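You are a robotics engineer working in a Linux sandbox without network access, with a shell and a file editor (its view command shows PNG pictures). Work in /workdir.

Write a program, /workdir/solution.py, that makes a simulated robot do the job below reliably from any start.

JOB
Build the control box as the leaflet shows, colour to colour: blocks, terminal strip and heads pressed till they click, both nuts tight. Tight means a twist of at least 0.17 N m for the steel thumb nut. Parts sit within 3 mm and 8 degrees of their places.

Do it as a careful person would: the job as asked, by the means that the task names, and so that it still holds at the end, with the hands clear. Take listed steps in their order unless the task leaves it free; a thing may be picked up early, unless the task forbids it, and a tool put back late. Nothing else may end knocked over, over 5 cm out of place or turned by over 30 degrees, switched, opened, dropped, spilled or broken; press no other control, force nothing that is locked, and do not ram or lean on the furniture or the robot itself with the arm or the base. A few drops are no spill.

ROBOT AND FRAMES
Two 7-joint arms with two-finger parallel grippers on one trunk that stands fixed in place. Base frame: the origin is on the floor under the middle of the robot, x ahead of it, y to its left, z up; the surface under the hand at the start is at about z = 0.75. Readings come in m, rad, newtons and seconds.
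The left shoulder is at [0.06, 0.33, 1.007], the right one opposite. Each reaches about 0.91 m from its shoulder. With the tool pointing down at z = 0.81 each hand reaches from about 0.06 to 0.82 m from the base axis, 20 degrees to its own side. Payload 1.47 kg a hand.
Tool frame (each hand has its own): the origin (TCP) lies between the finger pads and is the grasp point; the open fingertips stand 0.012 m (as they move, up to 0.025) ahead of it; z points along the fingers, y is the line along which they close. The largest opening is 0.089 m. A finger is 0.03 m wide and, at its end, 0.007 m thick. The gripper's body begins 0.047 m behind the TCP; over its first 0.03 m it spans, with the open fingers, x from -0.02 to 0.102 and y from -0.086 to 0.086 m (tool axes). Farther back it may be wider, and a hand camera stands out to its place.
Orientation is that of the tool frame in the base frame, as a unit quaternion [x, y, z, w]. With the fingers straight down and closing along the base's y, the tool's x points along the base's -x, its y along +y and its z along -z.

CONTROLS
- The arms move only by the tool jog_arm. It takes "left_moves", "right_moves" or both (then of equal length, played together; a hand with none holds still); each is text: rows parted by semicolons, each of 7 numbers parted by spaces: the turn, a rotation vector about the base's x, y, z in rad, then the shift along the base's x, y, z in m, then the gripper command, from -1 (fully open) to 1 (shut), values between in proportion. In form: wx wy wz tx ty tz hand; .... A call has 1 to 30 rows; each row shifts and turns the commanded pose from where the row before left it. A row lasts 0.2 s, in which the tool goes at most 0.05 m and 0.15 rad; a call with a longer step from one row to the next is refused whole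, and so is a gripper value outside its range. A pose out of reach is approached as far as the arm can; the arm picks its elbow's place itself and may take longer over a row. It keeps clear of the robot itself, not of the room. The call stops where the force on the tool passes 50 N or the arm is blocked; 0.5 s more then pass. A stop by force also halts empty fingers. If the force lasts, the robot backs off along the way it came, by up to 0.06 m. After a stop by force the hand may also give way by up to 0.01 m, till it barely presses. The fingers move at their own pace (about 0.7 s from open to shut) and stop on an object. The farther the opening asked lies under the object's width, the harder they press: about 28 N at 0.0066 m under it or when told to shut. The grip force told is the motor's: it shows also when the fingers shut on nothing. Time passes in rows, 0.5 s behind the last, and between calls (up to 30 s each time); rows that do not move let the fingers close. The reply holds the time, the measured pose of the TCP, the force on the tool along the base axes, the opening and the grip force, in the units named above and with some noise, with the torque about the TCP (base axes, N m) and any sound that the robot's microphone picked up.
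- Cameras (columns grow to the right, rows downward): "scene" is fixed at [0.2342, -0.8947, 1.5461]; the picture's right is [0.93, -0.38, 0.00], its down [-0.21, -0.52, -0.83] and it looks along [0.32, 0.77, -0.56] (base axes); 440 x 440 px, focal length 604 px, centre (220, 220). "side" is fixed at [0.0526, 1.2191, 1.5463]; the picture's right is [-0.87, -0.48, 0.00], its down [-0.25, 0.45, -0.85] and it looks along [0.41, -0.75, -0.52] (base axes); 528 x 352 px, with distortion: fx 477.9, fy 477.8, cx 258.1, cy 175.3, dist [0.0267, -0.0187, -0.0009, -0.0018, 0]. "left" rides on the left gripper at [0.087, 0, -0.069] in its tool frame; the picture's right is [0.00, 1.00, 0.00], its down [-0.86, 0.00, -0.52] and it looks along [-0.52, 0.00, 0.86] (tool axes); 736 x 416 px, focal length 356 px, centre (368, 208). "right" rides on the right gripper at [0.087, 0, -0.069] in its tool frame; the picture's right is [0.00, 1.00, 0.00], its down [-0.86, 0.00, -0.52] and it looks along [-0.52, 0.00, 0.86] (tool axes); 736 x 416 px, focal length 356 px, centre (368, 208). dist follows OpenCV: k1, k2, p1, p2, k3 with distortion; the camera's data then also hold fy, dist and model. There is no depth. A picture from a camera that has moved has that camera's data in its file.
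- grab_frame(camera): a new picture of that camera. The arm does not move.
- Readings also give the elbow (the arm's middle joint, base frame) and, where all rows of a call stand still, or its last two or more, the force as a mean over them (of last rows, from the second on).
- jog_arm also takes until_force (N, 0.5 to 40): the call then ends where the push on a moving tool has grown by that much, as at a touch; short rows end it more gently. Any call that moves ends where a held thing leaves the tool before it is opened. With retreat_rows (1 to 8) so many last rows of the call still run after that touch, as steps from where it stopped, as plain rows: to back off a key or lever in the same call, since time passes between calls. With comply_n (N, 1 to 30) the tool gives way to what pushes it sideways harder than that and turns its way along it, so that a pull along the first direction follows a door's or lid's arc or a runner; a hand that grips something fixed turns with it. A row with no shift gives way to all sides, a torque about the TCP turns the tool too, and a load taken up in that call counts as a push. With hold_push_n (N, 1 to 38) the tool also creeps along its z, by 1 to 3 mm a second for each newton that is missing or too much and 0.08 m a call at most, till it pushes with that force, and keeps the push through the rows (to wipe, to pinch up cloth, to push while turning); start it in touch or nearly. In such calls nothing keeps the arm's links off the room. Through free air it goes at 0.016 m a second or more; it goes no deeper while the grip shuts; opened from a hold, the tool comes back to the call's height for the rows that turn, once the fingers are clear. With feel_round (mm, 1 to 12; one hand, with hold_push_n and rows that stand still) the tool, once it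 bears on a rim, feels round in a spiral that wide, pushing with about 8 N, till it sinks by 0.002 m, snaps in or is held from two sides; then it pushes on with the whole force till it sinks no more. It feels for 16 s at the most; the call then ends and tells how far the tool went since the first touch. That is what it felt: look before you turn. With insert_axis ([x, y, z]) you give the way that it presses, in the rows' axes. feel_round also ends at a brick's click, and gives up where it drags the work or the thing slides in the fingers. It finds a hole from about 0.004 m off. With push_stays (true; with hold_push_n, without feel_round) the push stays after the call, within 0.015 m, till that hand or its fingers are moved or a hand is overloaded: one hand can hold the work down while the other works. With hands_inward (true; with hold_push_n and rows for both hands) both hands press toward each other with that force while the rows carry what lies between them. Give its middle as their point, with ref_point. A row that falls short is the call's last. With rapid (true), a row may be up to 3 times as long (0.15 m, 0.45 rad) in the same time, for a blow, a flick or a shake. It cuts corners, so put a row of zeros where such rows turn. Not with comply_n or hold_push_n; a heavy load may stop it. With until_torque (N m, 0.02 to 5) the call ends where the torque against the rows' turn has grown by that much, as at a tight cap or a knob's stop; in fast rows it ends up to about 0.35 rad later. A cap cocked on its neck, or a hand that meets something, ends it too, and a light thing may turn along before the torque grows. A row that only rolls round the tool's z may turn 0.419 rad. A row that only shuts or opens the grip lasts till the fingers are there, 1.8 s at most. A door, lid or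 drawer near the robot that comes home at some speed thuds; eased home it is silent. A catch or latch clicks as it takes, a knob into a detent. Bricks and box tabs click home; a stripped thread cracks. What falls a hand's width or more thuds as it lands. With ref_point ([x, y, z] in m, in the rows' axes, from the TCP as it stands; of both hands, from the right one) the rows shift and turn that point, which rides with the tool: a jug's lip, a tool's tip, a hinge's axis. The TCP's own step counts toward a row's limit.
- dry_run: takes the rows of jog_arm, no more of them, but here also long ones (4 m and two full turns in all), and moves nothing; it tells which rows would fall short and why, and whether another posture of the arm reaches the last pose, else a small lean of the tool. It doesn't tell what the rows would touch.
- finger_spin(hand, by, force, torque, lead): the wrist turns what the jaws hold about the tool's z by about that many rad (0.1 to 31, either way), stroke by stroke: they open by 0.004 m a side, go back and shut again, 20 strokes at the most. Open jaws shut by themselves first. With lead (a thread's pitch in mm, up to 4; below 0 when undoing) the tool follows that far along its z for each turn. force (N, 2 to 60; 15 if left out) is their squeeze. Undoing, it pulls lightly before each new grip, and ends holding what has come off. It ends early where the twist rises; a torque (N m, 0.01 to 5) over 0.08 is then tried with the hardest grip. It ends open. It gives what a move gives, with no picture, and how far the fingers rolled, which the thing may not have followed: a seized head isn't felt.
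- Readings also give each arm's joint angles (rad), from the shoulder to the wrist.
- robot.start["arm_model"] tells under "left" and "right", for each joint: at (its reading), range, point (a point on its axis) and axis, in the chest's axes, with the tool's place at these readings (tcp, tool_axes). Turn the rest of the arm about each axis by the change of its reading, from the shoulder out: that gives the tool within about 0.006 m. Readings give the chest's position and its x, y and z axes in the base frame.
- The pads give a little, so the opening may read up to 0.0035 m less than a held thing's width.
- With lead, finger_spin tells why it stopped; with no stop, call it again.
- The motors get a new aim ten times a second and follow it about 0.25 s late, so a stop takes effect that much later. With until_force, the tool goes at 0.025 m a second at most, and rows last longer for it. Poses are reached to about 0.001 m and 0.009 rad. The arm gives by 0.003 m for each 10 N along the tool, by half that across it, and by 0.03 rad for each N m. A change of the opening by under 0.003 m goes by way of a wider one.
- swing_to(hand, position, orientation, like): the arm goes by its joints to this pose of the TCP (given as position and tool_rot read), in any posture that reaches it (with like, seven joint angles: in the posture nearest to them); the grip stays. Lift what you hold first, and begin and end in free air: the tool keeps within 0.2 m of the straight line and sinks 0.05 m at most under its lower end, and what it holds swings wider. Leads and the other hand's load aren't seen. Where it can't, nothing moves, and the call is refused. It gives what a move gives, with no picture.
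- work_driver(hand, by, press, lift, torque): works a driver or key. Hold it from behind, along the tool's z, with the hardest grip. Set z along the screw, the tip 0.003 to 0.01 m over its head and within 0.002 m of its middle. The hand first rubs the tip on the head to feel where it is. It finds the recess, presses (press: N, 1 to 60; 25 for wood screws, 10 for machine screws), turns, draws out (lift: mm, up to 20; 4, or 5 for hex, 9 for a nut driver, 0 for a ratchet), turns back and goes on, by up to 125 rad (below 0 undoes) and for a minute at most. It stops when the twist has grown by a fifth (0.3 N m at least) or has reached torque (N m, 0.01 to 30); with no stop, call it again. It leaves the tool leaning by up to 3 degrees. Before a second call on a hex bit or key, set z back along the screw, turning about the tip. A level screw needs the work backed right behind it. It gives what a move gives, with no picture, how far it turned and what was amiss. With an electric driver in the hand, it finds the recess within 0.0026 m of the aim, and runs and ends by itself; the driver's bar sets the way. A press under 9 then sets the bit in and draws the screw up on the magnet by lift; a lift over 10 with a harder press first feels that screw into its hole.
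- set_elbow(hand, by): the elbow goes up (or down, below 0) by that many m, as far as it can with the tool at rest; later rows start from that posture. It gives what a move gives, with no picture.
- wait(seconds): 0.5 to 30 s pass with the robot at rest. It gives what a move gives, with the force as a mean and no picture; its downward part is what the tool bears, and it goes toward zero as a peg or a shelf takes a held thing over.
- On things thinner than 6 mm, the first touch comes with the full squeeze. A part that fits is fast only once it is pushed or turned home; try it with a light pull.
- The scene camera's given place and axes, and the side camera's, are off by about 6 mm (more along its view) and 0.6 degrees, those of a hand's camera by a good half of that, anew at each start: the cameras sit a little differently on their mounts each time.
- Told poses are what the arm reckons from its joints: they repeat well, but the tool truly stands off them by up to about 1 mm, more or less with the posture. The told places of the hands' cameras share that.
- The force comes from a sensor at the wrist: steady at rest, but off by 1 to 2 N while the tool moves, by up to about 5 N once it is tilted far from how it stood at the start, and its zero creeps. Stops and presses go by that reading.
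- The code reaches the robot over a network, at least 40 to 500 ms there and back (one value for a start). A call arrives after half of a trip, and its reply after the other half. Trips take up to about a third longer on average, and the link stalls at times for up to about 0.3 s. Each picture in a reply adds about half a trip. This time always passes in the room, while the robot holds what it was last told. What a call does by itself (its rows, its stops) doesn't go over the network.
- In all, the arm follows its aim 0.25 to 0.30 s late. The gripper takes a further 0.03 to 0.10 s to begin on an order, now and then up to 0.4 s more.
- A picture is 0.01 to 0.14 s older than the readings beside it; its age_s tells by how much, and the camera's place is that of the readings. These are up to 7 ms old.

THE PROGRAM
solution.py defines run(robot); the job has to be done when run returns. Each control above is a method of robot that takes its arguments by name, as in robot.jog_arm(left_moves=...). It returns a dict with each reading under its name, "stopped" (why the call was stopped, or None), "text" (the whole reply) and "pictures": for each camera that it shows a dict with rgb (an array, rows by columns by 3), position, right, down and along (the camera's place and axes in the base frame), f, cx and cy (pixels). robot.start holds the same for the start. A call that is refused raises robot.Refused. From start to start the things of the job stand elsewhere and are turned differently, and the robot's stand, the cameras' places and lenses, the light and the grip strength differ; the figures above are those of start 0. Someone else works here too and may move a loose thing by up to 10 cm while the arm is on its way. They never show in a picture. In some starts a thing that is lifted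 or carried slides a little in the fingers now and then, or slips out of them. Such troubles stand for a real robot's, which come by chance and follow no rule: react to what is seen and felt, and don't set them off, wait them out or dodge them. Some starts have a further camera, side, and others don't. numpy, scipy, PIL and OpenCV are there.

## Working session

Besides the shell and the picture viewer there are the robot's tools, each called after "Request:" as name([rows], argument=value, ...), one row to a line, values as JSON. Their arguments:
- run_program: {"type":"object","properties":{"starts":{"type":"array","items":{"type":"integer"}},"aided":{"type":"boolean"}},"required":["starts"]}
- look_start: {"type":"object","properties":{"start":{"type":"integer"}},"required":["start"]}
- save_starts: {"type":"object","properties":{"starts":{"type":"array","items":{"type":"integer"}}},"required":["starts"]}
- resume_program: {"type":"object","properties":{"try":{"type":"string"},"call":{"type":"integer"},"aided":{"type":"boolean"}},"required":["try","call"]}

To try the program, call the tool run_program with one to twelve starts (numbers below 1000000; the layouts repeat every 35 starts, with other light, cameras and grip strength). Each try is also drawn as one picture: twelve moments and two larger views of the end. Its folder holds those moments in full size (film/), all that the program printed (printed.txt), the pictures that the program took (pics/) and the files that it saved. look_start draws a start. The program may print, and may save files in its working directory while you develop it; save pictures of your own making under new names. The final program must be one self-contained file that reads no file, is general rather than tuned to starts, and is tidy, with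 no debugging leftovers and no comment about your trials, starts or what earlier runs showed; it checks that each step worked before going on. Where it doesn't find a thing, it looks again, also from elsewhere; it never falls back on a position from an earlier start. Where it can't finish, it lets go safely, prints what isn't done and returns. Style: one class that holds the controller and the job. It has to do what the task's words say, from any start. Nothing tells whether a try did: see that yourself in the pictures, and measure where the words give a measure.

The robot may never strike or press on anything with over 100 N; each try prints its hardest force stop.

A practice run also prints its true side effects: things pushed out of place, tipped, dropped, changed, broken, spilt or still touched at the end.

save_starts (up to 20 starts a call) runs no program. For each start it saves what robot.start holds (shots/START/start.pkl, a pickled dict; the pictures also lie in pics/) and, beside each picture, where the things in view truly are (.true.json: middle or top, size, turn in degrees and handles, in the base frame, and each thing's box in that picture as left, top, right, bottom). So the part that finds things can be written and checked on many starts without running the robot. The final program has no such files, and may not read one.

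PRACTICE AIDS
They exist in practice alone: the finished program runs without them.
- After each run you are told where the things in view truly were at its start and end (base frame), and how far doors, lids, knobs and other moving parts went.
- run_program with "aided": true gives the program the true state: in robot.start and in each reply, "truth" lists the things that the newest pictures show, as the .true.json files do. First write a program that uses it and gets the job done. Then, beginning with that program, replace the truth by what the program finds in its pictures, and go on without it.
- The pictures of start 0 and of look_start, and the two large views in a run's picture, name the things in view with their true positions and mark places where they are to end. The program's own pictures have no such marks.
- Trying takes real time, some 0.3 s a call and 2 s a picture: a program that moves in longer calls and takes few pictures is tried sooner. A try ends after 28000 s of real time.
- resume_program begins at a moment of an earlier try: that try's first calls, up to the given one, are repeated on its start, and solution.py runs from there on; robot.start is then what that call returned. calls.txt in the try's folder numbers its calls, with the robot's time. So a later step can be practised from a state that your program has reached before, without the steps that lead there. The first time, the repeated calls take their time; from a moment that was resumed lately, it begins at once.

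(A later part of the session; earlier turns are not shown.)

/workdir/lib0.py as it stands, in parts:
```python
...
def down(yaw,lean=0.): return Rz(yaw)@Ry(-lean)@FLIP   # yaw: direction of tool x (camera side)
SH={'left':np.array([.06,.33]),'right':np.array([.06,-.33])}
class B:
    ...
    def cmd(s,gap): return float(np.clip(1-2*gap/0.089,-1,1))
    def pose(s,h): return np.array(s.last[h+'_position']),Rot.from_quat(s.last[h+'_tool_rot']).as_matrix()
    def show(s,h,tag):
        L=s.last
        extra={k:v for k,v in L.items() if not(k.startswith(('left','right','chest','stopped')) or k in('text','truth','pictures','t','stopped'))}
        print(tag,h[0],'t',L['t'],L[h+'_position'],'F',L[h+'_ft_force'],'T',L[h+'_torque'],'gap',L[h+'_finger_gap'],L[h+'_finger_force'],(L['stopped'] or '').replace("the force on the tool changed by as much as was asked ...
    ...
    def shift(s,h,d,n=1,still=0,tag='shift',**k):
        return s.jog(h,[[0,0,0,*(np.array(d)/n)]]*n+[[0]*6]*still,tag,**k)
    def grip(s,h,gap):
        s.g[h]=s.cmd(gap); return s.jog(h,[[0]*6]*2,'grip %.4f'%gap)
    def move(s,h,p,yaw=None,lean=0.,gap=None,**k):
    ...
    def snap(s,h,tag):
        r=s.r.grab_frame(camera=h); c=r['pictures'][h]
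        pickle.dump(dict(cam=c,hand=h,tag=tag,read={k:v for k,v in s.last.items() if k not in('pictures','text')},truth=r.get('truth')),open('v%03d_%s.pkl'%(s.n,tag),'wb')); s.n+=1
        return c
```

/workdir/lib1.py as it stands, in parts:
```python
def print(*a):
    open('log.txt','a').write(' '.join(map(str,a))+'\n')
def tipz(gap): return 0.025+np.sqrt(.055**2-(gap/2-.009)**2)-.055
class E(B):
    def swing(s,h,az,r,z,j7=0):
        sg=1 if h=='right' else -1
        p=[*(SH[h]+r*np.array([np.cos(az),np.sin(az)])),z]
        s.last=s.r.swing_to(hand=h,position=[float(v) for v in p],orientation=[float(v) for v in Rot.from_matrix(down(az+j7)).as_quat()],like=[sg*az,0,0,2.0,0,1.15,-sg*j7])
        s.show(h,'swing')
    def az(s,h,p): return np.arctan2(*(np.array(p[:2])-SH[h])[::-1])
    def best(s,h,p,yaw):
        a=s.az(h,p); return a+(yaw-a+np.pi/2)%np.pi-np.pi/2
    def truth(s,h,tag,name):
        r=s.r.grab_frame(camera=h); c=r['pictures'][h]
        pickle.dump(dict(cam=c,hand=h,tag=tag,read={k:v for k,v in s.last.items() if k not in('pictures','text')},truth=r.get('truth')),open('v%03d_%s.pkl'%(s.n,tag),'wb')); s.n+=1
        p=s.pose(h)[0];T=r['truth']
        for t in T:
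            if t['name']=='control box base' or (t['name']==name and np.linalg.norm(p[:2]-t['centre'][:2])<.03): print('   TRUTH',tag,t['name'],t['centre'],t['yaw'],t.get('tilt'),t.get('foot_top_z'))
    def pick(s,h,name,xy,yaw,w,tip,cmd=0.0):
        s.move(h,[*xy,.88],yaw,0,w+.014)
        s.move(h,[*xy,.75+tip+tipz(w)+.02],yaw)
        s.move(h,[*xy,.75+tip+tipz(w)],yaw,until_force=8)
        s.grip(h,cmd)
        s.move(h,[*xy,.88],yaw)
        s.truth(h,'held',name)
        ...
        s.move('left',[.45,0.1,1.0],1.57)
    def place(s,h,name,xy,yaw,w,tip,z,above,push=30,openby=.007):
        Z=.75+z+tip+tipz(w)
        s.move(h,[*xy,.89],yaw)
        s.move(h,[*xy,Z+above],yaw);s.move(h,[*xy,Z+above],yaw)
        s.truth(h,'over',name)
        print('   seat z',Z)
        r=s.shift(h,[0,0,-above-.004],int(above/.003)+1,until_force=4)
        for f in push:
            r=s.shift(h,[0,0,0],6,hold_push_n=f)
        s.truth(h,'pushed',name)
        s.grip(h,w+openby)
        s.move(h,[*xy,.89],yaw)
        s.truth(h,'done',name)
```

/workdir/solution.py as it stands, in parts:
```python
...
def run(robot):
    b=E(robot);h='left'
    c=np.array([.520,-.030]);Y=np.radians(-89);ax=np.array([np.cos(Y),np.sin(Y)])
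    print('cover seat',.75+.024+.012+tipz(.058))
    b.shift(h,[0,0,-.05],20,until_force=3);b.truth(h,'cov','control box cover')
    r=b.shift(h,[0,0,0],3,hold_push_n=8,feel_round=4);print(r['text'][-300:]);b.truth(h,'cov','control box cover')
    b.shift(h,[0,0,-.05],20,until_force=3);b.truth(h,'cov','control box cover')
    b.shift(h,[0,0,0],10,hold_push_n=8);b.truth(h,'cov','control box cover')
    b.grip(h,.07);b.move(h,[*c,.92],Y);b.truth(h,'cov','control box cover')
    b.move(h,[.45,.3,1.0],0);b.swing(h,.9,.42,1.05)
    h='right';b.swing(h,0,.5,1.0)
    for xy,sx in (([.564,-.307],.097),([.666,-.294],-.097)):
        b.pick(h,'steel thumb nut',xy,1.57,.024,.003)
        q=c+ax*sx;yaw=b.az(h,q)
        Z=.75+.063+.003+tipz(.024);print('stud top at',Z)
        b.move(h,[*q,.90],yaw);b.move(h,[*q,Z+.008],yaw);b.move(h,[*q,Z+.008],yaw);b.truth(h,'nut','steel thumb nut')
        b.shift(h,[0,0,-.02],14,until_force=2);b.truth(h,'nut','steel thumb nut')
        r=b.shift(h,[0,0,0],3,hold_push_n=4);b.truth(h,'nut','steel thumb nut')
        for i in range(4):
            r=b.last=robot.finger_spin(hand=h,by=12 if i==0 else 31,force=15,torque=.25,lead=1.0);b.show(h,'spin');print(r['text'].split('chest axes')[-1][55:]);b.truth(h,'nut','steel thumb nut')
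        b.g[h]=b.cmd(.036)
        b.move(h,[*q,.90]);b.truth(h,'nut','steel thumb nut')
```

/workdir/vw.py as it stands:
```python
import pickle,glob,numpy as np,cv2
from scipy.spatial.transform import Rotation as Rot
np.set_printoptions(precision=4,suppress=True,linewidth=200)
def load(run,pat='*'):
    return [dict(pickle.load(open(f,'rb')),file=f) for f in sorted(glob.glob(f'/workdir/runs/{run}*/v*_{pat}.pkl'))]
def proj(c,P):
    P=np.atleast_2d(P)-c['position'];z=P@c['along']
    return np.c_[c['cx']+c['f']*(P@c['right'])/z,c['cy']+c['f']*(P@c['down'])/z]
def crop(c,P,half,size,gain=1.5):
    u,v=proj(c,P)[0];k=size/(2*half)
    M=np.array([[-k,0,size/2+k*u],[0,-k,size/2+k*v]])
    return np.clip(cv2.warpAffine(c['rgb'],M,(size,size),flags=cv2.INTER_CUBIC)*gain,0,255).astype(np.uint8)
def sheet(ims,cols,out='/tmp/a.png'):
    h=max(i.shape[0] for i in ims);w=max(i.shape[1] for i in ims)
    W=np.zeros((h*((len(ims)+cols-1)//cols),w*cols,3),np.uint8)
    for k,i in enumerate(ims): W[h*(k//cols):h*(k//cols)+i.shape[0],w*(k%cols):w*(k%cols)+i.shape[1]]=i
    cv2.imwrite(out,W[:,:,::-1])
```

```bash
cd /workdir && grep -v '^    q' runs/008_start20/log.txt | cut -c1-330 | grep -vE '^move|^chest|^right|^$' | sed 's/control box //; s/steel thumb //'
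```

```text
cover seat 0.807234753829798
shift l t 268.9 [0.5198, -0.0303, 0.8075] F [-0.5, -0.2, -0.8] T [-0.12, -0.09, 0.01] gap 0.0581 28.2 stopped in row 20 (left hand): TOUCH 
   TRUTH cov base [0.52, -0.03, 0.781] -89.0 0 [0.75, 0.813]
   TRUTH cov cover [0.521, -0.029, 0.799] -89.0 0 [0.774, 0.824]
shift l t 280.5 [0.5226, -0.0188, 0.8065] F [-6.8, -1.7, 8.5] T [-0.29, -0.07, -0.04] gap 0.0581 27.9  {'the left tool went since the first touch': [0.0026, 0.0119, -0.0007]}
 1.332, -0.003]
left joints allow a turn about the tool's z of: [2.618, -4.538]
the left tool went since the first touch: [0.0026, 0.0119, -0.0007]
   TRUTH cov base [0.523, -0.019, 0.782] -91.0 0 [0.75, 0.813]
   TRUTH cov cover [0.523, -0.018, 0.799] -91.0 0 [0.774, 0.824]
shift l t 281.9 [0.5224, -0.0187, 0.8065] F [-1.1, 0.4, 1.2] T [-0.36, -0.07, -0.1] gap 0.0581 27.7 stopped in row 2 (left hand): TOUCH 
   TRUTH cov base [0.523, -0.019, 0.781] -91.0 0 [0.75, 0.813]
   TRUTH cov cover [0.523, -0.018, 0.799] -91.0 0 [0.774, 0.824]
shift l t 285.0 [0.5226, -0.0192, 0.8066] F [-3.7, 2.7, 7.4] T [0.07, -0.01, 0.03] gap 0.0581 27.9  
   TRUTH cov base [0.523, -0.019, 0.781] -91.0 0 [0.75, 0.813]
   TRUTH cov cover [0.524, -0.018, 0.799] -91.0 0 [0.774, 0.824]
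grip 0.0700 l t 287.6 [0.5226, -0.0192, 0.8067] F [-0.2, 0.1, -0.2] T [0.0, -0.05, 0.0] gap 0.0696 0.1  
   TRUTH cov base [0.523, -0.019, 0.781] -91.0 0 [0.75, 0.813]
   TRUTH cov cover [0.524, -0.019, 0.799] -91.0 0 [0.774, 0.824]
swing l t 294.9 [0.3199, 0.6596, 1.0497] F [-0.1, 0.3, -0.3] T [-0.03, -0.02, 0.0] gap 0.0696 0.0  
swing r t 297.4 [0.5596, -0.3304, 1.0] F [0.0, -0.8, -0.3] T [0.12, -0.01, 0.01] gap 0.0888 0.1  
grip 0.0000 r t 306.1 [0.5642, -0.3072, 0.7773] F [-0.5, -0.3, 0.4] T [0.04, -0.07, -0.01] gap 0.0244 28.1  
   TRUTH held base [0.523, -0.019, 0.781] -91.0 0 [0.75, 0.813]
   TRUTH held nut [0.563, -0.307, 0.861] -154.0 2 [0.853, 0.869]
stud top at 0.8409181208709838
   TRUTH nut base [0.523, -0.019, 0.781] -91.0 0 [0.75, 0.813]
   TRUTH nut nut [0.521, -0.127, 0.829] 140.0 1 [0.821, 0.837]
shift r t 316.7 [0.5216, -0.1271, 0.8379] F [-0.8, 0.0, 0.2] T [0.12, -0.03, 0.01] gap 0.0244 27.8 stopped in row 10 (right hand): TOUCH 
   TRUTH nut base [0.523, -0.019, 0.781] -91.0 0 [0.75, 0.813]
   TRUTH nut nut [0.521, -0.127, 0.818] 140.0 1 [0.81, 0.826]
shift r t 318.4 [0.5219, -0.1254, 0.8365] F [-0.5, 2.0, 2.4] T [0.19, -0.03, 0.0] gap 0.0244 28.0  
   TRUTH nut base [0.523, -0.019, 0.781] -91.0 0 [0.75, 0.813]
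   TRUTH nut nut [0.521, -0.125, 0.817] 140.0 1 [0.809, 0.825]
spin r t 349.9 [0.5206, -0.1235, 0.8401] F [0.1, -0.9, 0.0] T [0.07, -0.06, -0.01] gap 0.0152 27.8 the grip shut on nothing {'fingers rolled': 5.934, 'strokes': 3}
ingers rolled: 5.934
strokes: 3
stopped: the grip shut on nothing
   TRUTH nut base [0.522, -0.018, 0.781] -91.0 0 [0.75, 0.813]
   TRUTH nut nut [0.516, -0.128, 0.816] -138.0 87 [0.8, 0.832]
spin r t 380.1 [0.5182, -0.1178, 0.8397] F [-0.8, -0.7, -0.3] T [0.11, -0.14, -0.01] gap 0.0 22.9 the grip shut on nothing {'fingers rolled': 6.283, 'strokes': 3}
ingers rolled: 6.283
strokes: 3
stopped: the grip shut on nothing
   TRUTH nut base [0.527, -0.021, 0.781] -89.0 0 [0.75, 0.813]
spin r t 382.7 [0.5181, -0.1178, 0.8397] F [-0.7, -0.4, -0.2] T [0.07, -0.12, 0.0] gap 0.0 22.6 the jaws are shut, and hold nothing {'fingers rolled': 0.0, 'strokes': 0}
ingers rolled: 0.0
strokes: 0
stopped: the jaws are shut, and hold nothing
   TRUTH nut base [0.527, -0.021, 0.781] -89.0 0 [0.75, 0.813]
spin r t 385.3 [0.5181, -0.1177, 0.8397] F [-0.5, -0.5, -0.2] T [0.08, -0.09, -0.01] gap 0.0 23.0 the jaws are shut, and hold nothing {'fingers rolled': 0.0, 'strokes': 0}
ingers rolled: 0.0
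strokes: 0
stopped: the jaws are shut, and hold nothing
   TRUTH nut base [0.527, -0.021, 0.781] -89.0 0 [0.75, 0.813]
   TRUTH nut base [0.527, -0.021, 0.781] -89.0 0 [0.75, 0.813]
grip 0.0000 r t 394.2 [0.6668, -0.2943, 0.7788] F [-0.1, -0.5, 0.5] T [0.09, -0.07, -0.01] gap 0.0244 27.8  
   TRUTH held base [0.527, -0.021, 0.781] -89.0 0 [0.75, 0.813]
   TRUTH held nut [0.665, -0.294, 0.859] -177.0 1 [0.851, 0.867]
stud top at 0.8409181208709838
   TRUTH nut base [0.527, -0.021, 0.781] -89.0 0 [0.75, 0.813]
   TRUTH nut nut [0.517, 0.067, 0.828] 134.0 1 [0.82, 0.836]
shift r t 404.7 [0.5185, 0.067, 0.8378] F [-0.6, -0.3, 0.0] T [0.07, -0.13, 0.0] gap 0.0244 27.9 stopped in row 10 (right hand): TOUCH 
   TRUTH nut base [0.527, -0.021, 0.781] -89.0 0 [0.75, 0.813]
   TRUTH nut nut [0.518, 0.067, 0.817] 134.0 1 [0.809, 0.824]
shift r t 406.4 [0.5189, 0.0675, 0.8377] F [-1.6, -2.0, 4.9] T [0.12, -0.07, 0.0] gap 0.0244 27.8  
   TRUTH nut base [0.527, -0.021, 0.781] -89.0 0 [0.75, 0.813]
   TRUTH nut nut [0.518, 0.067, 0.816] 134.0 1 [0.809, 0.824]
spin r t 437.5 [0.5203, 0.0775, 0.845] F [-0.6, -0.6, -0.2] T [0.1, -0.1, -0.01] gap 0.0 22.1 the grip shut on nothing {'fingers rolled': 6.283, 'strokes': 3}
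ingers rolled: 6.283
strokes: 3
stopped: the grip shut on nothing
   TRUTH nut base [0.528, -0.021, 0.781] -90.0 0 [0.75, 0.813]
   TRUTH nut nut [0.514, 0.085, 0.811] -87.0 0 [0.804, 0.819]
spin r t 440.1 [0.5203, 0.0775, 0.845] F [-0.5, -0.4, -0.2] T [0.07, -0.08, -0.01] gap 0.0 22.5 the jaws are shut, and hold nothing {'fingers rolled': 0.0, 'strokes': 0}
ingers rolled: 0.0
strokes: 0
stopped: the jaws are shut, and hold nothing
   TRUTH nut base [0.528, -0.021, 0.781] -90.0 0 [0.75, 0.813]
   TRUTH nut nut [0.514, 0.085, 0.811] -87.0 0 [0.804, 0.819]
spin r t 442.7 [0.5203, 0.0775, 0.845] F [-0.5, -0.2, -0.2] T [0.04, -0.08, -0.01] gap 0.0 22.8 the jaws are shut, and hold nothing {'fingers rolled': 0.0, 'strokes': 0}
ingers rolled: 0.0
strokes: 0
stopped: the jaws are shut, and hold nothing
   TRUTH nut base [0.528, -0.021, 0.781] -90.0 0 [0.75, 0.813]
   TRUTH nut nut [0.514, 0.085, 0.811] -87.0 0 [0.804, 0.819]
spin r t 445.4 [0.5203, 0.0775, 0.845] F [-0.4, -0.5, -0.2] T [0.08, -0.07, -0.01] gap 0.0 23.0 the jaws are shut, and hold nothing {'fingers rolled': 0.0, 'strokes': 0}
ingers rolled: 0.0
strokes: 0
stopped: the jaws are shut, and hold nothing
   TRUTH nut base [0.528, -0.021, 0.781] -90.0 0 [0.75, 0.813]
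   TRUTH nut nut [0.514, 0.085, 0.811] -87.0 0 [0.804, 0.819]
   TRUTH nut base [0.528, -0.021, 0.781] -90.0 0 [0.75, 0.813]
   TRUTH nut nut [0.514, 0.085, 0.811] -87.0 0 [0.804, 0.819]
```

```bash
cd /workdir && cat >> lib1.py <<'EOF'
    def servo(s,h,name,sx,z):
        for i in range(2):
            T=s.r.grab_frame(camera=h)['truth'];p=s.pose(h)[0]
            B_=[t for t in T if t['name']=='control box base'][0];Y=np.radians(B_['yaw'])
            q=np.array(B_['centre'][:2])+sx*np.array([np.cos(Y),np.sin(Y)])
            c=[t['centre'][:2] for t in T if t['name']==name and np.linalg.norm(p[:2]-t['centre'][:2])<.02 and t['centre'][2]>.8]
            d=q-(c[0] if c else p[:2])
            s.shift(h,[*d,z-p[2]],2,2,'servo %s'%d)
        return q
EOF
cat lib0.py lib1.py > solution.py; cat >> solution.py <<'EOF'
def run(robot):
    b=E(robot);h='left'
    c=np.array([.520,-.030]);Y=np.radians(-89);ax=np.array([np.cos(Y),np.sin(Y)])
    b.grip(h,.07);b.move(h,[*c,.92],Y);b.truth(h,'cov','control box cover')
    b.move(h,[.45,.3,1.0],0);b.swing(h,.9,.42,1.05)
    h='right';b.swing(h,0,.5,1.0)
    for xy,sx in (([.564,-.307],.097),([.666,-.294],-.097)):
        b.pick(h,'steel thumb nut',xy,1.57,.024,.003)
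        q=c+ax*sx;yaw=b.az(h,q)
        Z=.75+.063+.003+tipz(.024);print('stud top at',Z)
        b.move(h,[*q,.90],yaw);b.move(h,[*q,Z+.008],yaw);b.servo(h,'steel thumb nut',sx,Z+.006);b.truth(h,'nut','steel thumb nut')
        b.shift(h,[0,0,-.02],14,until_force=2);b.truth(h,'nut','steel thumb nut')
        r=b.shift(h,[0,0,0],3,hold_push_n=4);b.truth(h,'nut','steel thumb nut')
        for i in range(4):
            r=b.last=robot.finger_spin(hand=h,by=12 if i==0 else 31,force=15,torque=.25,lead=1.0);b.show(h,'spin');b.truth(h,'nut','steel thumb nut')
            if r['stopped']: break
        b.g[h]=b.cmd(.036)
        b.move(h,[*q,.90]);b.truth(h,'nut','steel thumb nut')
EOF
```

```text
(no output)
```

Request:
resume_program(try="008_start20", call=157, aided=true)

```text
start 20: the program ran to its end; ended at 642 s after 56 calls; force stops 0; side effects: none; picture: runs/009_start20/film.png
truly, at the start (base frame, m): control box base middle [0.519, -0.03, 0.781], turned -89.0 degrees; cable gland middle [0.345, 0.268, 0.758], turned 57.0 degrees; control box cover middle [0.453, 0.267, 0.775], turned 85.0 degrees; button collar middle [0.596, -0.227, 0.755], turned -145.0 degrees; plunger middle [0.48, -0.222, 0.77], turned -107.0 degrees; button collar middle [0.694, -0.435, 0.755], turned -32.0 degrees; plunger middle [0.602, -0.057, 0.77], turned 42.0 degrees; button collar middle [0.619, -0.11, 0.755], turned -90.0 degrees; pilot lamp middle [0.41, -0.203, 0.77], turned 131.0 degrees; contact block middle [0.696, 0.218, 0.768], turned 176.0 degrees; contact block middle [0.371, 0.201, 0.768], turned -110.0 degrees; contact block middle [0.338, -0.111, 0.768], turned 69.0 degrees; terminal strip middle [0.34, 0.032, 0.766], turned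 71.0 degrees; steel thumb nut middle [0.564, -0.307, 0.757], turned -154.0 degrees; steel thumb nut middle [0.666, -0.294, 0.757], turned -178.0 degrees; stop mushroom middle [0.406, -0.089, 0.767], turned 124.0 degrees
truly, at the end (base frame, m): control box base middle [0.521, -0.031, 0.781], turned -89.0 degrees; control box cover middle [0.52, -0.031, 0.799], turned -89.0 degrees; button collar middle [0.596, -0.227, 0.755], turned -145.0 degrees; plunger middle [0.48, -0.222, 0.77], turned -107.0 degrees; button collar middle [0.694, -0.435, 0.755], turned -32.0 degrees; plunger middle [0.602, -0.057, 0.77], turned 42.0 degrees; button collar middle [0.619, -0.11, 0.755], turned -90.0 degrees; pilot lamp middle [0.41, -0.203, 0.77], turned 131.0 degrees; contact block middle [0.521, -0.083, 0.776], turned 92.0 degrees; steel thumb nut middle [0.522, -0.128, 0.811], turned 117.0 degrees; steel thumb nut middle [0.519, 0.066, 0.811], turned 111.0 degrees; stop mushroom middle [0.406, -0.089, 0.767], turned 124.0 degrees; start button head middle [0.805, -0.276, 0.762], turned 166.0 degrees; lamp lens middle [0.413, -0.01, 0.766], turned 158.0 degrees; leaflet middle [0.845, -0.002, 0.883], turned -85.0 degrees
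```

```bash
cd /workdir && grep -v '^    q' runs/009_start20/log.txt | cut -c1-330 | grep -vE '^move|^chest|^right|^$' | sed 's/control box //; s/steel thumb //' | uniq
```

```text
grip 0.0700 l t 270.3 [0.5201, -0.0302, 0.8072] F [-0.3, 0.4, -0.1] T [-0.04, -0.05, 0.0] gap 0.0696 0.0  
   TRUTH cov base [0.52, -0.03, 0.781] -89.0 0 [0.75, 0.813]
   TRUTH cov cover [0.521, -0.029, 0.799] -89.0 0 [0.774, 0.824]
swing l t 277.7 [0.3201, 0.6596, 1.0501] F [-0.2, 0.4, -0.2] T [-0.04, -0.04, 0.0] gap 0.0696 0.0  
swing r t 280.1 [0.5589, -0.331, 1.0002] F [0.1, -0.9, 0.6] T [0.14, 0.01, -0.01] gap 0.0888 0.1  
grip 0.0000 r t 288.8 [0.5644, -0.3076, 0.778] F [-0.1, -0.6, 0.3] T [0.09, -0.02, 0.0] gap 0.0244 27.9  
   TRUTH held base [0.52, -0.03, 0.781] -89.0 0 [0.75, 0.813]
   TRUTH held nut [0.564, -0.306, 0.86] -154.0 1 [0.853, 0.868]
stud top at 0.8409181208709838
servo [0.0007 0.    ] r t 296.8 [0.5217, -0.1267, 0.8475] F [-0.5, -0.6, -0.3] T [0.09, -0.07, 0.0] gap 0.0244 28.1  
servo [-0.0003 -0.001 ] r t 298.7 [0.5215, -0.1282, 0.8463] F [-0.2, -0.5, -0.4] T [0.08, -0.02, 0.0] gap 0.0244 27.8  
   TRUTH nut base [0.52, -0.03, 0.781] -89.0 0 [0.75, 0.813]
   TRUTH nut nut [0.521, -0.128, 0.827] 139.0 1 [0.819, 0.835]
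shift r t 301.5 [0.521, -0.1277, 0.8367] F [-1.1, -0.3, 0.5] T [0.01, -0.07, 0.02] gap 0.0244 28.6 stopped in row 9 (right hand): TOUCH 
   TRUTH nut base [0.52, -0.03, 0.781] -89.0 0 [0.75, 0.813]
   TRUTH nut nut [0.521, -0.127, 0.817] 139.0 0 [0.81, 0.825]
shift r t 303.3 [0.521, -0.1277, 0.8367] F [-4.1, -1.7, 5.8] T [0.01, -0.05, 0.02] gap 0.0244 27.7  
   TRUTH nut base [0.52, -0.03, 0.781] -89.0 0 [0.75, 0.813]
   TRUTH nut nut [0.521, -0.127, 0.817] 139.0 0 [0.81, 0.825]
spin r t 343.5 [0.5215, -0.1271, 0.8356] F [0.0, -0.1, 0.1] T [0.02, -0.01, -0.01] gap 0.036 0.0  {'fingers rolled': 12.008, 'strokes': 5}
   TRUTH nut base [0.52, -0.03, 0.781] -89.0 0 [0.75, 0.813]
   TRUTH nut nut [0.521, -0.127, 0.816] 170.0 0 [0.808, 0.823]
spin r t 413.4 [0.521, -0.1271, 0.8331] F [-0.9, -0.2, -0.1] T [0.04, -0.14, 0.0] gap 0.0373 0.0  {'fingers rolled': 19.024, 'strokes': 7}
   TRUTH nut base [0.519, -0.03, 0.781] -89.0 0 [0.75, 0.813]
   TRUTH nut nut [0.521, -0.127, 0.812] 156.0 0 [0.805, 0.82]
spin r t 458.1 [0.5212, -0.127, 0.833] F [-0.5, -0.4, 0.0] T [0.06, -0.09, -0.01] gap 0.036 0.0 the twist at the wrist rose to the torque asked for {'fingers rolled': 6.737, 'strokes': 5}
   TRUTH nut base [0.52, -0.031, 0.781] -89.0 0 [0.75, 0.813]
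   TRUTH nut nut [0.521, -0.127, 0.811] 117.0 0 [0.804, 0.819]
   TRUTH nut base [0.52, -0.031, 0.781] -89.0 0 [0.75, 0.813]
   TRUTH nut nut [0.521, -0.127, 0.811] 117.0 0 [0.804, 0.819]
grip 0.0000 r t 467.0 [0.6661, -0.2941, 0.7779] F [-0.6, -0.3, -0.2] T [0.04, -0.08, 0.0] gap 0.0244 27.6  
   TRUTH held base [0.52, -0.031, 0.781] -89.0 0 [0.75, 0.813]
   TRUTH held nut [0.667, -0.294, 0.86] -177.0 1 [0.852, 0.868]
stud top at 0.8409181208709838
servo [ 0.0003 -0.    ] r t 475.3 [0.5186, 0.0667, 0.8469] F [-0.6, -0.2, -0.6] T [0.03, -0.1, 0.0] gap 0.0244 28.2  
servo [ 0.0003 -0.    ] r t 477.2 [0.5186, 0.0667, 0.8469] F [-0.7, -0.1, -0.4] T [0.01, -0.11, -0.01] gap 0.0244 28.3  
   TRUTH nut base [0.52, -0.031, 0.781] -89.0 0 [0.75, 0.813]
   TRUTH nut nut [0.518, 0.066, 0.827] 134.0 1 [0.819, 0.835]
shift r t 480.2 [0.5197, 0.0667, 0.8378] F [-0.1, -0.3, 0.0] T [0.08, -0.05, 0.0] gap 0.0244 27.9 stopped in row 9 (right hand): TOUCH 
   TRUTH nut base [0.52, -0.031, 0.781] -89.0 0 [0.75, 0.813]
   TRUTH nut nut [0.519, 0.066, 0.817] 134.0 0 [0.81, 0.825]
shift r t 481.9 [0.5197, 0.0667, 0.8378] F [-2.1, -2.1, 5.2] T [0.09, -0.07, 0.0] gap 0.0244 28.1  
   TRUTH nut base [0.52, -0.031, 0.781] -89.0 0 [0.75, 0.813]
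   TRUTH nut nut [0.519, 0.066, 0.817] 134.0 0 [0.81, 0.825]
spin r t 523.4 [0.52, 0.0656, 0.8367] F [-0.7, -0.6, -0.1] T [0.09, -0.11, -0.01] gap 0.0373 0.2  {'fingers rolled': 12.008, 'strokes': 5}
   TRUTH nut base [0.52, -0.031, 0.781] -89.0 0 [0.75, 0.813]
   TRUTH nut nut [0.519, 0.066, 0.816] 168.0 0 [0.808, 0.823]
spin r t 584.0 [0.5206, 0.0654, 0.8356] F [-0.6, -0.5, -0.2] T [0.07, -0.09, -0.01] gap 0.0373 0.1  {'fingers rolled': 16.232, 'strokes': 6}
   TRUTH nut base [0.521, -0.031, 0.781] -89.0 0 [0.75, 0.813]
   TRUTH nut nut [0.52, 0.066, 0.813] -39.0 0 [0.805, 0.82]
spin r t 639.7 [0.5198, 0.0655, 0.8343] F [-0.4, -0.8, -0.2] T [0.12, -0.05, 0.0] gap 0.037 0.0 the twist at the wrist rose to the torque asked for {'fingers rolled': 9.879, 'strokes': 6}
   TRUTH nut base [0.521, -0.031, 0.781] -89.0 0 [0.75, 0.813]
   TRUTH nut nut [0.519, 0.066, 0.811] 111.0 0 [0.804, 0.819]
   TRUTH nut base [0.521, -0.031, 0.781] -89.0 0 [0.75, 0.813]
   TRUTH nut nut [0.519, 0.066, 0.811] 111.0 0 [0.804, 0.819]
```

```bash
cd /workdir && tail -2 runs/009_start20/calls.txt; python - <<'EOF'
s=open('/workdir/lib1.py').read()
s=s.replace("push=30,openby=.007):","push=30,openby=.007,sx=None):").replace("s.move(h,[*xy,Z+above],yaw);s.move(h,[*xy,Z+above],yaw)","s.move(h,[*xy,Z+above],yaw);s.servo(h,name,sx,Z+above)").replace("s.move(h,[*xy,.89],yaw)","s.move(h,[*xy,.92],yaw)")
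open('/workdir/lib1.py','w').write(s)
EOF
cat lib0.py lib1.py > solution.py; cat >> solution.py <<'EOF'
def run(robot):
    b=E(robot);h='right'
    c=np.array([.521,-.031]);Y=np.radians(-89);ax=np.array([np.cos(Y),np.sin(Y)])
    def show():
        b.move('right',[.45,-0.15,1.0],-1.57)
        b.move('left',[.45,.33,1.02],1.57,-1.03);b.move('left',[.45,.11,1.0],1.57,-1.03)
        for z in (.99,1.06):
            b.move('right',[.45,0.0,z],-1.57);b.snap('left','side')
        b.move('right',[.45,-0.1,1.0],-1.57)
        b.move('left',[.4,.5,1.05],.5,0)
    def do(name,xy,yaw,w,tip,sx,z,above,push,sh=False):
        b.pick(h,name,xy,yaw,w,tip)
        if sh: show()
        b.place(h,name,c+ax*sx,Y+np.pi,w,tip,z,above,push,sx=sx)
    for xy,sx in (([.596,-.227],-.052),([.694,-.435],0),([.619,-.11],.052)):
        do('button collar',xy,1.57,.04,.003,sx,.054,.026,(4,),sx==0)
    for n,xy,sx in (('plunger',[.48,-.222],-.052),('plunger',[.602,-.057],0),('pilot lamp',[.41,-.203],.052)):
        do(n,xy,1.57,.014,.029,sx,.046,.034,(),sx>=0)
    do('stop mushroom',[.406,-.089],1.57,.04,.018,-.052,.064,.026,(8,14,20),True)
    do('lamp lens',[.413,-.01],1.57,.031,.008,.052,.064,.026,(8,14,20),True)
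    R=down(0,.35);p=np.array([.805,-.276,.76])-R[:,2]*.022
    b.move(h,p+[0,0,.07],0,.35,.05);b.move(h,p,0,.35,until_force=5);b.grip(h,0);b.move(h,p+[0,0,.08],0,.35)
    b.move(h,p+[-.25,0,.08],0,.35);b.move(h,p+[-.25,0,.01],0,.35);b.shift(h,[0,0,-.015],8,until_force=2);b.grip(h,.045);b.move(h,p+[-.25,0,.08],0,.35)
    do('start button head',[.555,-.276],1.57,.031,.008,0,.064,.026,(8,14,20),True)
    b.move(h,[c[0]-.02,c[1],.9],2.8,0,.089);b.snap(h,'end');b.move(h,[c[0]-.02,c[1],.9],0,0,.089);b.snap(h,'end')
EOF
```

```text
212 641.4 s jog_arm
213 641.6 s grab_frame
```

Request:
resume_program(try="009_start20", call=213, aided=true)

```text
start 20: the program ran to its end; ended at 1041 s after 241 calls; force stops 0; side effects: none; picture: runs/010_start20/film.png
truly, at the start (base frame, m): control box base middle [0.519, -0.03, 0.781], turned -89.0 degrees; cable gland middle [0.345, 0.268, 0.758], turned 57.0 degrees; control box cover middle [0.453, 0.267, 0.775], turned 85.0 degrees; button collar middle [0.596, -0.227, 0.755], turned -145.0 degrees; plunger middle [0.48, -0.222, 0.77], turned -107.0 degrees; button collar middle [0.694, -0.435, 0.755], turned -32.0 degrees; plunger middle [0.602, -0.057, 0.77], turned 42.0 degrees; button collar middle [0.619, -0.11, 0.755], turned -90.0 degrees; pilot lamp middle [0.41, -0.203, 0.77], turned 131.0 degrees; contact block middle [0.696, 0.218, 0.768], turned 176.0 degrees; contact block middle [0.371, 0.201, 0.768], turned -110.0 degrees; contact block middle [0.338, -0.111, 0.768], turned 69.0 degrees; terminal strip middle [0.34, 0.032, 0.766], turned 71.0 degrees; steel thumb nut middle [0.564, -0.307, 0.757], turned -154.0 degrees; steel thumb nut middle [0.666, -0.294, 0.757], turned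 -178.0 degrees; stop mushroom middle [0.406, -0.089, 0.767], turned 124.0 degrees
truly, at the end (base frame, m): control box base middle [0.521, -0.031, 0.781], turned -89.0 degrees; cable gland middle [0.523, -0.16, 0.765], turned -89.0 degrees; control box cover middle [0.521, -0.03, 0.799], turned -89.0 degrees; button collar middle [0.519, 0.022, 0.809], turned -144.0 degrees; plunger middle [0.52, 0.021, 0.814], turned -100.0 degrees; button collar middle [0.521, -0.03, 0.809], turned -30.0 degrees; plunger middle [0.521, -0.031, 0.814], turned 41.0 degrees; button collar middle [0.521, -0.082, 0.809], turned -90.0 degrees; steel thumb nut middle [0.522, -0.128, 0.811], turned 117.0 degrees; steel thumb nut middle [0.52, 0.066, 0.811], turned 111.0 degrees; stop mushroom middle [0.52, 0.022, 0.832], turned 125.0 degrees; start button head middle [0.521, -0.03, 0.828], turned 168.0 degrees; lamp lens middle [0.521, -0.082, 0.832], turned 159.0 degrees; leaflet middle [0.845, -0.002, 0.883], turned -85.0 degrees
truly, parts that move: stapler arm turns from 0 (shut) to 9 (open) degrees: -0 at the start, -0 to -0 on the way, -0 at the end
```

```bash
cd /workdir && grep -v '^    q' runs/010_start20/log.txt | cut -c1-230 | grep -E '^shift|^grip 0.0000|seat|TRUTH (over|done)' | grep -v 'over control' | sed 's/control box //; s/steel thumb //;s/stopped in row.*TOUCH/TOUCH/; s/T \[.*\] gap/gap/' | uniq
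```

```text
grip 0.0000 r t 649.0 [0.5958, -0.2278, 0.7772] F [0.0, -0.9, 0.3] gap 0.0396 28.0  
   TRUTH over button collar [0.52, 0.021, 0.835] -144.0 0 [0.83, 0.84]
   seat z 0.83088877434123
shift r t 660.3 [0.5206, 0.0208, 0.8497] F [-0.8, -0.9, 0.2] gap 0.0396 28.6 TOUCH 
shift r t 662.2 [0.5207, 0.0209, 0.8498] F [-1.9, -1.8, 3.2] gap 0.0396 28.5  
   TRUTH done base [0.521, -0.031, 0.781] -89.0 0 [0.75, 0.813]
   TRUTH done button collar [0.519, 0.021, 0.809] -144.0 0 [0.804, 0.814]
grip 0.0000 r t 673.7 [0.6934, -0.4353, 0.7775] F [0.0, -0.8, 0.1] gap 0.0399 28.0  
   TRUTH over button collar [0.521, -0.031, 0.834] -30.0 1 [0.829, 0.84]
   seat z 0.83088877434123
shift r t 710.1 [0.5212, -0.0307, 0.8318] F [-0.7, -0.9, 0.5] gap 0.0399 27.7 TOUCH 
shift r t 712.1 [0.5213, -0.0304, 0.8317] F [-2.2, -1.8, 3.7] gap 0.0399 27.5  
   TRUTH done base [0.521, -0.031, 0.781] -89.0 0 [0.75, 0.813]
   TRUTH done button collar [0.521, -0.03, 0.809] -30.0 0 [0.804, 0.814]
grip 0.0000 r t 722.7 [0.6197, -0.1101, 0.7775] F [-0.3, -0.8, -0.5] gap 0.0399 28.0  
   TRUTH over button collar [0.522, -0.084, 0.834] -88.0 0 [0.829, 0.839]
   seat z 0.83088877434123
shift r t 733.2 [0.5224, -0.0838, 0.8508] F [-0.5, -0.5, -0.3] gap 0.0399 27.8 TOUCH 
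shift r t 735.2 [0.5222, -0.0834, 0.8503] F [-1.9, -0.8, 3.4] gap 0.0399 28.8  
   TRUTH done base [0.521, -0.031, 0.781] -89.0 0 [0.75, 0.813]
   TRUTH done button collar [0.52, -0.082, 0.809] -90.0 0 [0.804, 0.814]
grip 0.0000 r t 744.9 [0.4805, -0.2221, 0.8043] F [-0.2, -0.5, 0.2] gap 0.0139 27.6  
   TRUTH over plunger [0.52, 0.02, 0.85] -106.0 1 [0.83, 0.87]
   seat z 0.8499636243346452
shift r t 756.2 [0.5209, 0.0202, 0.8766] F [-1.3, -0.6, 0.9] gap 0.0139 27.8 TOUCH 
   TRUTH done base [0.521, -0.031, 0.781] -89.0 0 [0.75, 0.813]
   TRUTH done plunger [0.519, 0.021, 0.814] -100.0 0 [0.794, 0.834]
grip 0.0000 r t 766.0 [0.6019, -0.0564, 0.8038] F [-0.5, -0.8, 0.1] gap 0.0139 28.0  
   TRUTH over plunger [0.52, -0.03, 0.85] 42.0 1 [0.83, 0.87]
   seat z 0.8499636243346452
shift r t 803.0 [0.5203, -0.0301, 0.8494] F [-0.3, -0.1, 0.0] gap 0.0139 28.0 TOUCH 
   TRUTH done base [0.521, -0.031, 0.781] -89.0 0 [0.75, 0.813]
   TRUTH done plunger [0.52, -0.031, 0.814] 41.0 0 [0.794, 0.834]
grip 0.0000 r t 813.2 [0.41, -0.2037, 0.8045] F [-0.4, -0.4, 0.0] gap 0.0139 28.0  
   TRUTH over pilot lamp [0.523, -0.083, 0.849] 132.0 1 [0.829, 0.87]
   seat z 0.8499636243346452
shift r t 848.5 [0.5229, -0.084, 0.8769] F [-0.4, -0.5, -0.2] gap 0.0139 27.8 TOUCH 
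   TRUTH done base [0.521, -0.031, 0.781] -89.0 0 [0.75, 0.813]
   TRUTH done pilot lamp [0.52, -0.082, 0.814] 126.0 0 [0.794, 0.834]
grip 0.0000 r t 858.4 [0.4063, -0.0896, 0.7918] F [0.0, -0.7, -0.2] gap 0.0396 27.3  
   TRUTH over stop mushroom [0.52, 0.02, 0.857] 125.0 1 [0.84, 0.875]
   seat z 0.85588877434123
shift r t 895.1 [0.5201, 0.0201, 0.8581] F [-0.7, -0.2, 0.9] gap 0.0396 28.2 TOUCH 
shift r t 897.1 [0.5204, 0.0202, 0.8578] F [-2.3, -0.2, 8.0] gap 0.0396 28.5  
shift r t 899.1 [0.5205, 0.0203, 0.857] F [-6.7, -2.9, 14.5] gap 0.0396 27.7  {'heard': 'snap'}
shift r t 901.0 [0.5204, 0.0203, 0.8569] F [-8.4, -3.9, 20.3] gap 0.0396 27.9  
   TRUTH done base [0.521, -0.031, 0.781] -89.0 0 [0.75, 0.813]
   TRUTH done stop mushroom [0.519, 0.022, 0.832] 125.0 0 [0.815, 0.85]
grip 0.0000 r t 911.6 [0.4125, -0.01, 0.7828] F [-0.5, -0.4, 0.0] gap 0.0314 27.8  
   TRUTH over lamp lens [0.522, -0.083, 0.856] 159.0 0 [0.84, 0.873]
   seat z 0.8466145584986275
shift r t 947.7 [0.522, -0.083, 0.856] F [-0.4, -0.2, -0.1] gap 0.0314 27.5 TOUCH 
shift r t 949.7 [0.5216, -0.0828, 0.851] F [-1.7, -0.2, 0.0] gap 0.0314 27.7  
shift r t 951.6 [0.5216, -0.0825, 0.8482] F [-7.7, -3.9, 13.5] gap 0.0314 27.7  {'heard': 'snap'}
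shift r t 953.6 [0.5217, -0.0825, 0.8482] F [-10.0, -4.6, 19.2] gap 0.0314 28.1  
   TRUTH done base [0.521, -0.031, 0.781] -89.0 0 [0.75, 0.813]
   TRUTH done lamp lens [0.521, -0.082, 0.832] 159.0 0 [0.815, 0.848]
grip 0.0000 r t 967.0 [0.7975, -0.276, 0.7816] F [1.2, -0.6, -0.1] gap 0.0314 27.6  
shift r t 974.1 [0.548, -0.2765, 0.7815] F [0.8, -0.9, 0.3] gap 0.0314 27.9 TOUCH 
grip 0.0000 r t 985.1 [0.5553, -0.276, 0.7827] F [-0.2, -0.3, -0.3] gap 0.0314 27.4  
   TRUTH over start button head [0.521, -0.031, 0.852] 168.0 0 [0.839, 0.865]
   seat z 0.8466145584986275
shift r t 1021.5 [0.5215, -0.0302, 0.8555] F [-1.1, -0.5, 0.2] gap 0.0314 27.8 TOUCH 
shift r t 1023.5 [0.5211, -0.0305, 0.8497] F [-1.7, 1.1, 0.4] gap 0.0314 28.0  
shift r t 1025.4 [0.5213, -0.0304, 0.848] F [-7.4, -1.5, 13.3] gap 0.0314 27.8  {'heard': 'snap'}
shift r t 1027.4 [0.5216, -0.0304, 0.848] F [-11.1, -2.9, 21.0] gap 0.0314 28.0  
   TRUTH done base [0.521, -0.031, 0.781] -89.0 0 [0.75, 0.813]
   TRUTH done start button head [0.521, -0.03, 0.828] 168.0 0 [0.815, 0.84]
```

```bash
cd /workdir && python -c "
from vw import *
V=load('010');S=[v for v in V if v['tag']=='side']
f=lambda v:(255*(v['cam']['rgb'][::-1,::-1]/255)**.7).astype(np.uint8)
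ims=[cv2.resize(f(v)[(140,20)[i%2]:(260,140)[i%2],308:428],None,fx=2,fy=2,interpolation=cv2.INTER_CUBIC) for i,v in enumerate(S)]
ims+=[cv2.resize(f(v)[0:300,218:518],(240,240),interpolation=cv2.INTER_AREA) for v in load('009')[1:2]+V if v['tag']=='held']
ims+=[cv2.resize(f(v)[0:416,160:576],(240,240),interpolation=cv2.INTER_AREA) for v in V if v['tag']=='end']
sheet(ims,6)"
```

```text
(no output)
```

View /tmp/a.png

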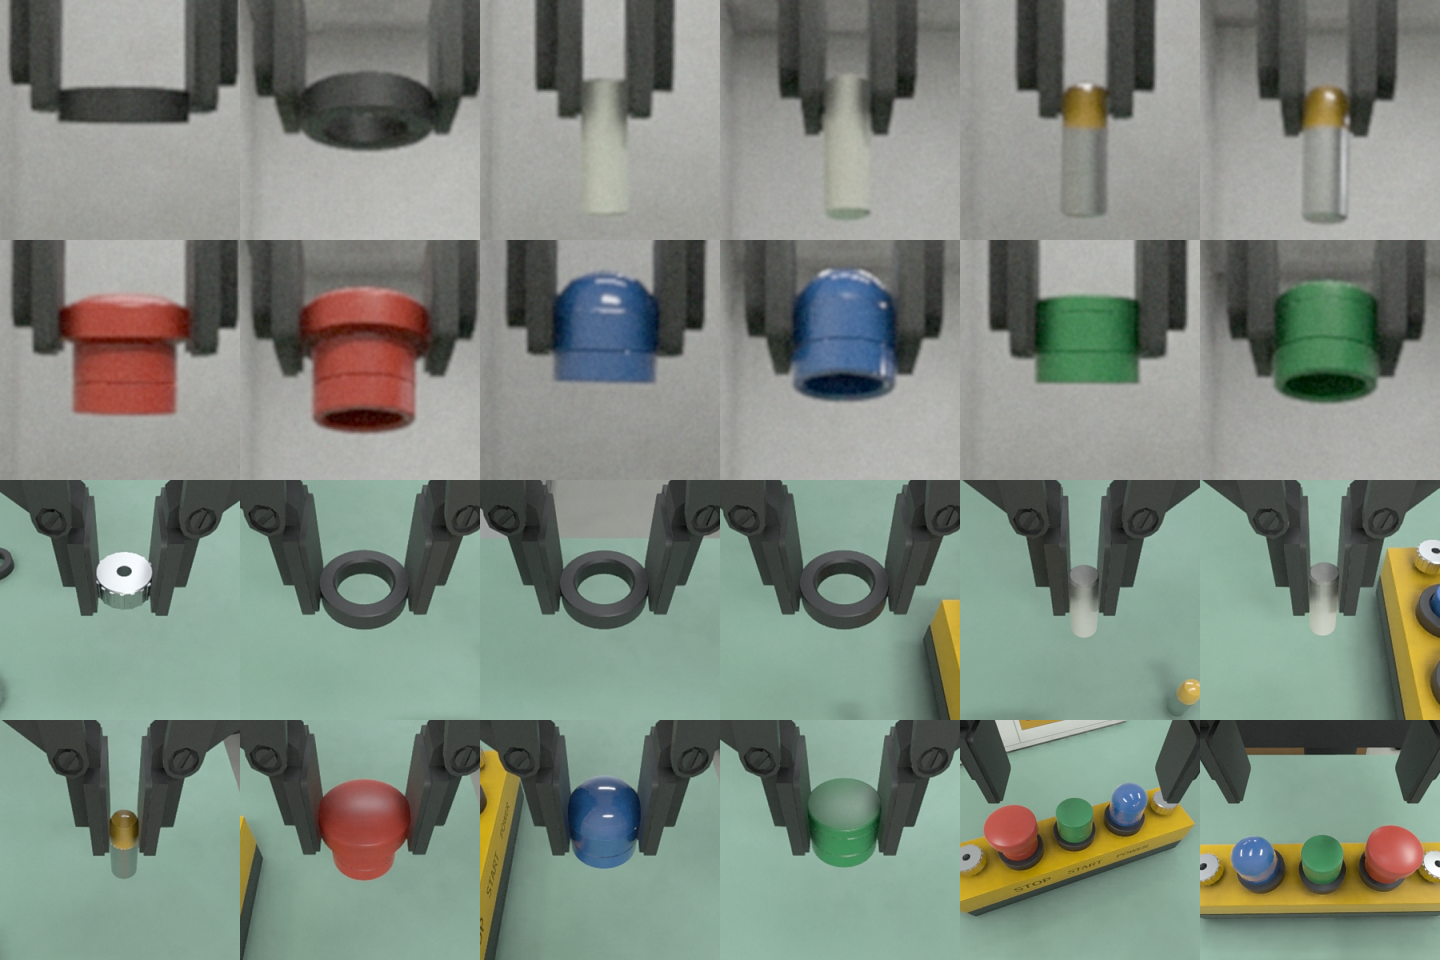

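```bash
cd /workdir && ls runs/010_start20/pics | head -5; cat runs/010_start20/pics/$(ls runs/010_start20/pics | grep -v true | grep json | tail -1)
cat lib0.py lib1.py > solution.py; cat >> solution.py <<'EOF'
def run(robot):
    b=E(robot)
    for h,sg in(('left',1),('right',-1)):
        p=b.pose(h)[0];b.shift(h,[0,0,1.1-p[2]],4)
    b.swing('left',0.9,0.45,1.1);b.swing('right',-0.9,0.45,1.1)
    base=[t for t in robot.start['truth'] if t['name']=='control box base'][0]
    c=np.array(base['centre'][:2]);near='left' if c[1]>0 else 'right'
    for h,sg in(('right',-1),('left',1)):
        for (x,y),gap in zip(((.35,.45),(.54,.45),(.73,.45),(.73,.15),(.54,.15),(.35,.15)),(.03,.06,.089,.075,.015,.045)):
            b.move(h,[x,y*sg,1.08],0,.54,gap);b.last=robot.wait(seconds=.5);b.snap(h,'survey')
        b.move(h,[.34,.68*sg,1.1],.9*sg)
    h=near;Y=np.radians(base['yaw'])
    if np.linalg.norm(c-SH[h])<.6:
        b.move(h,[.5,c[1],1.0],0);y=b.best(h,c,Y)
        b.pick(h,'control box base',c,y,.058,.008)
        b.move(h,[.32,.7*np.sign(c[1]),.88],y+.8);b.move(h,[.32,.7*np.sign(c[1]),.779],until_force=4);b.grip(h,.08);b.shift(h,[0,0,.1],3)
EOF
```

```text
258_right.json
258_right.png
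264_right.json
264_right.png
267_right.json
{"position": [0.5876, -0.0297, 0.9694], "right": [-0.0013, -1.0, 0.0003], "down": [-0.8572, 0.0013, 0.5151], "along": [-0.5151, 0.0004, -0.8571], "f": 356.0, "cx": 368.0, "cy": 208.0, "age_s": 0.106}
```

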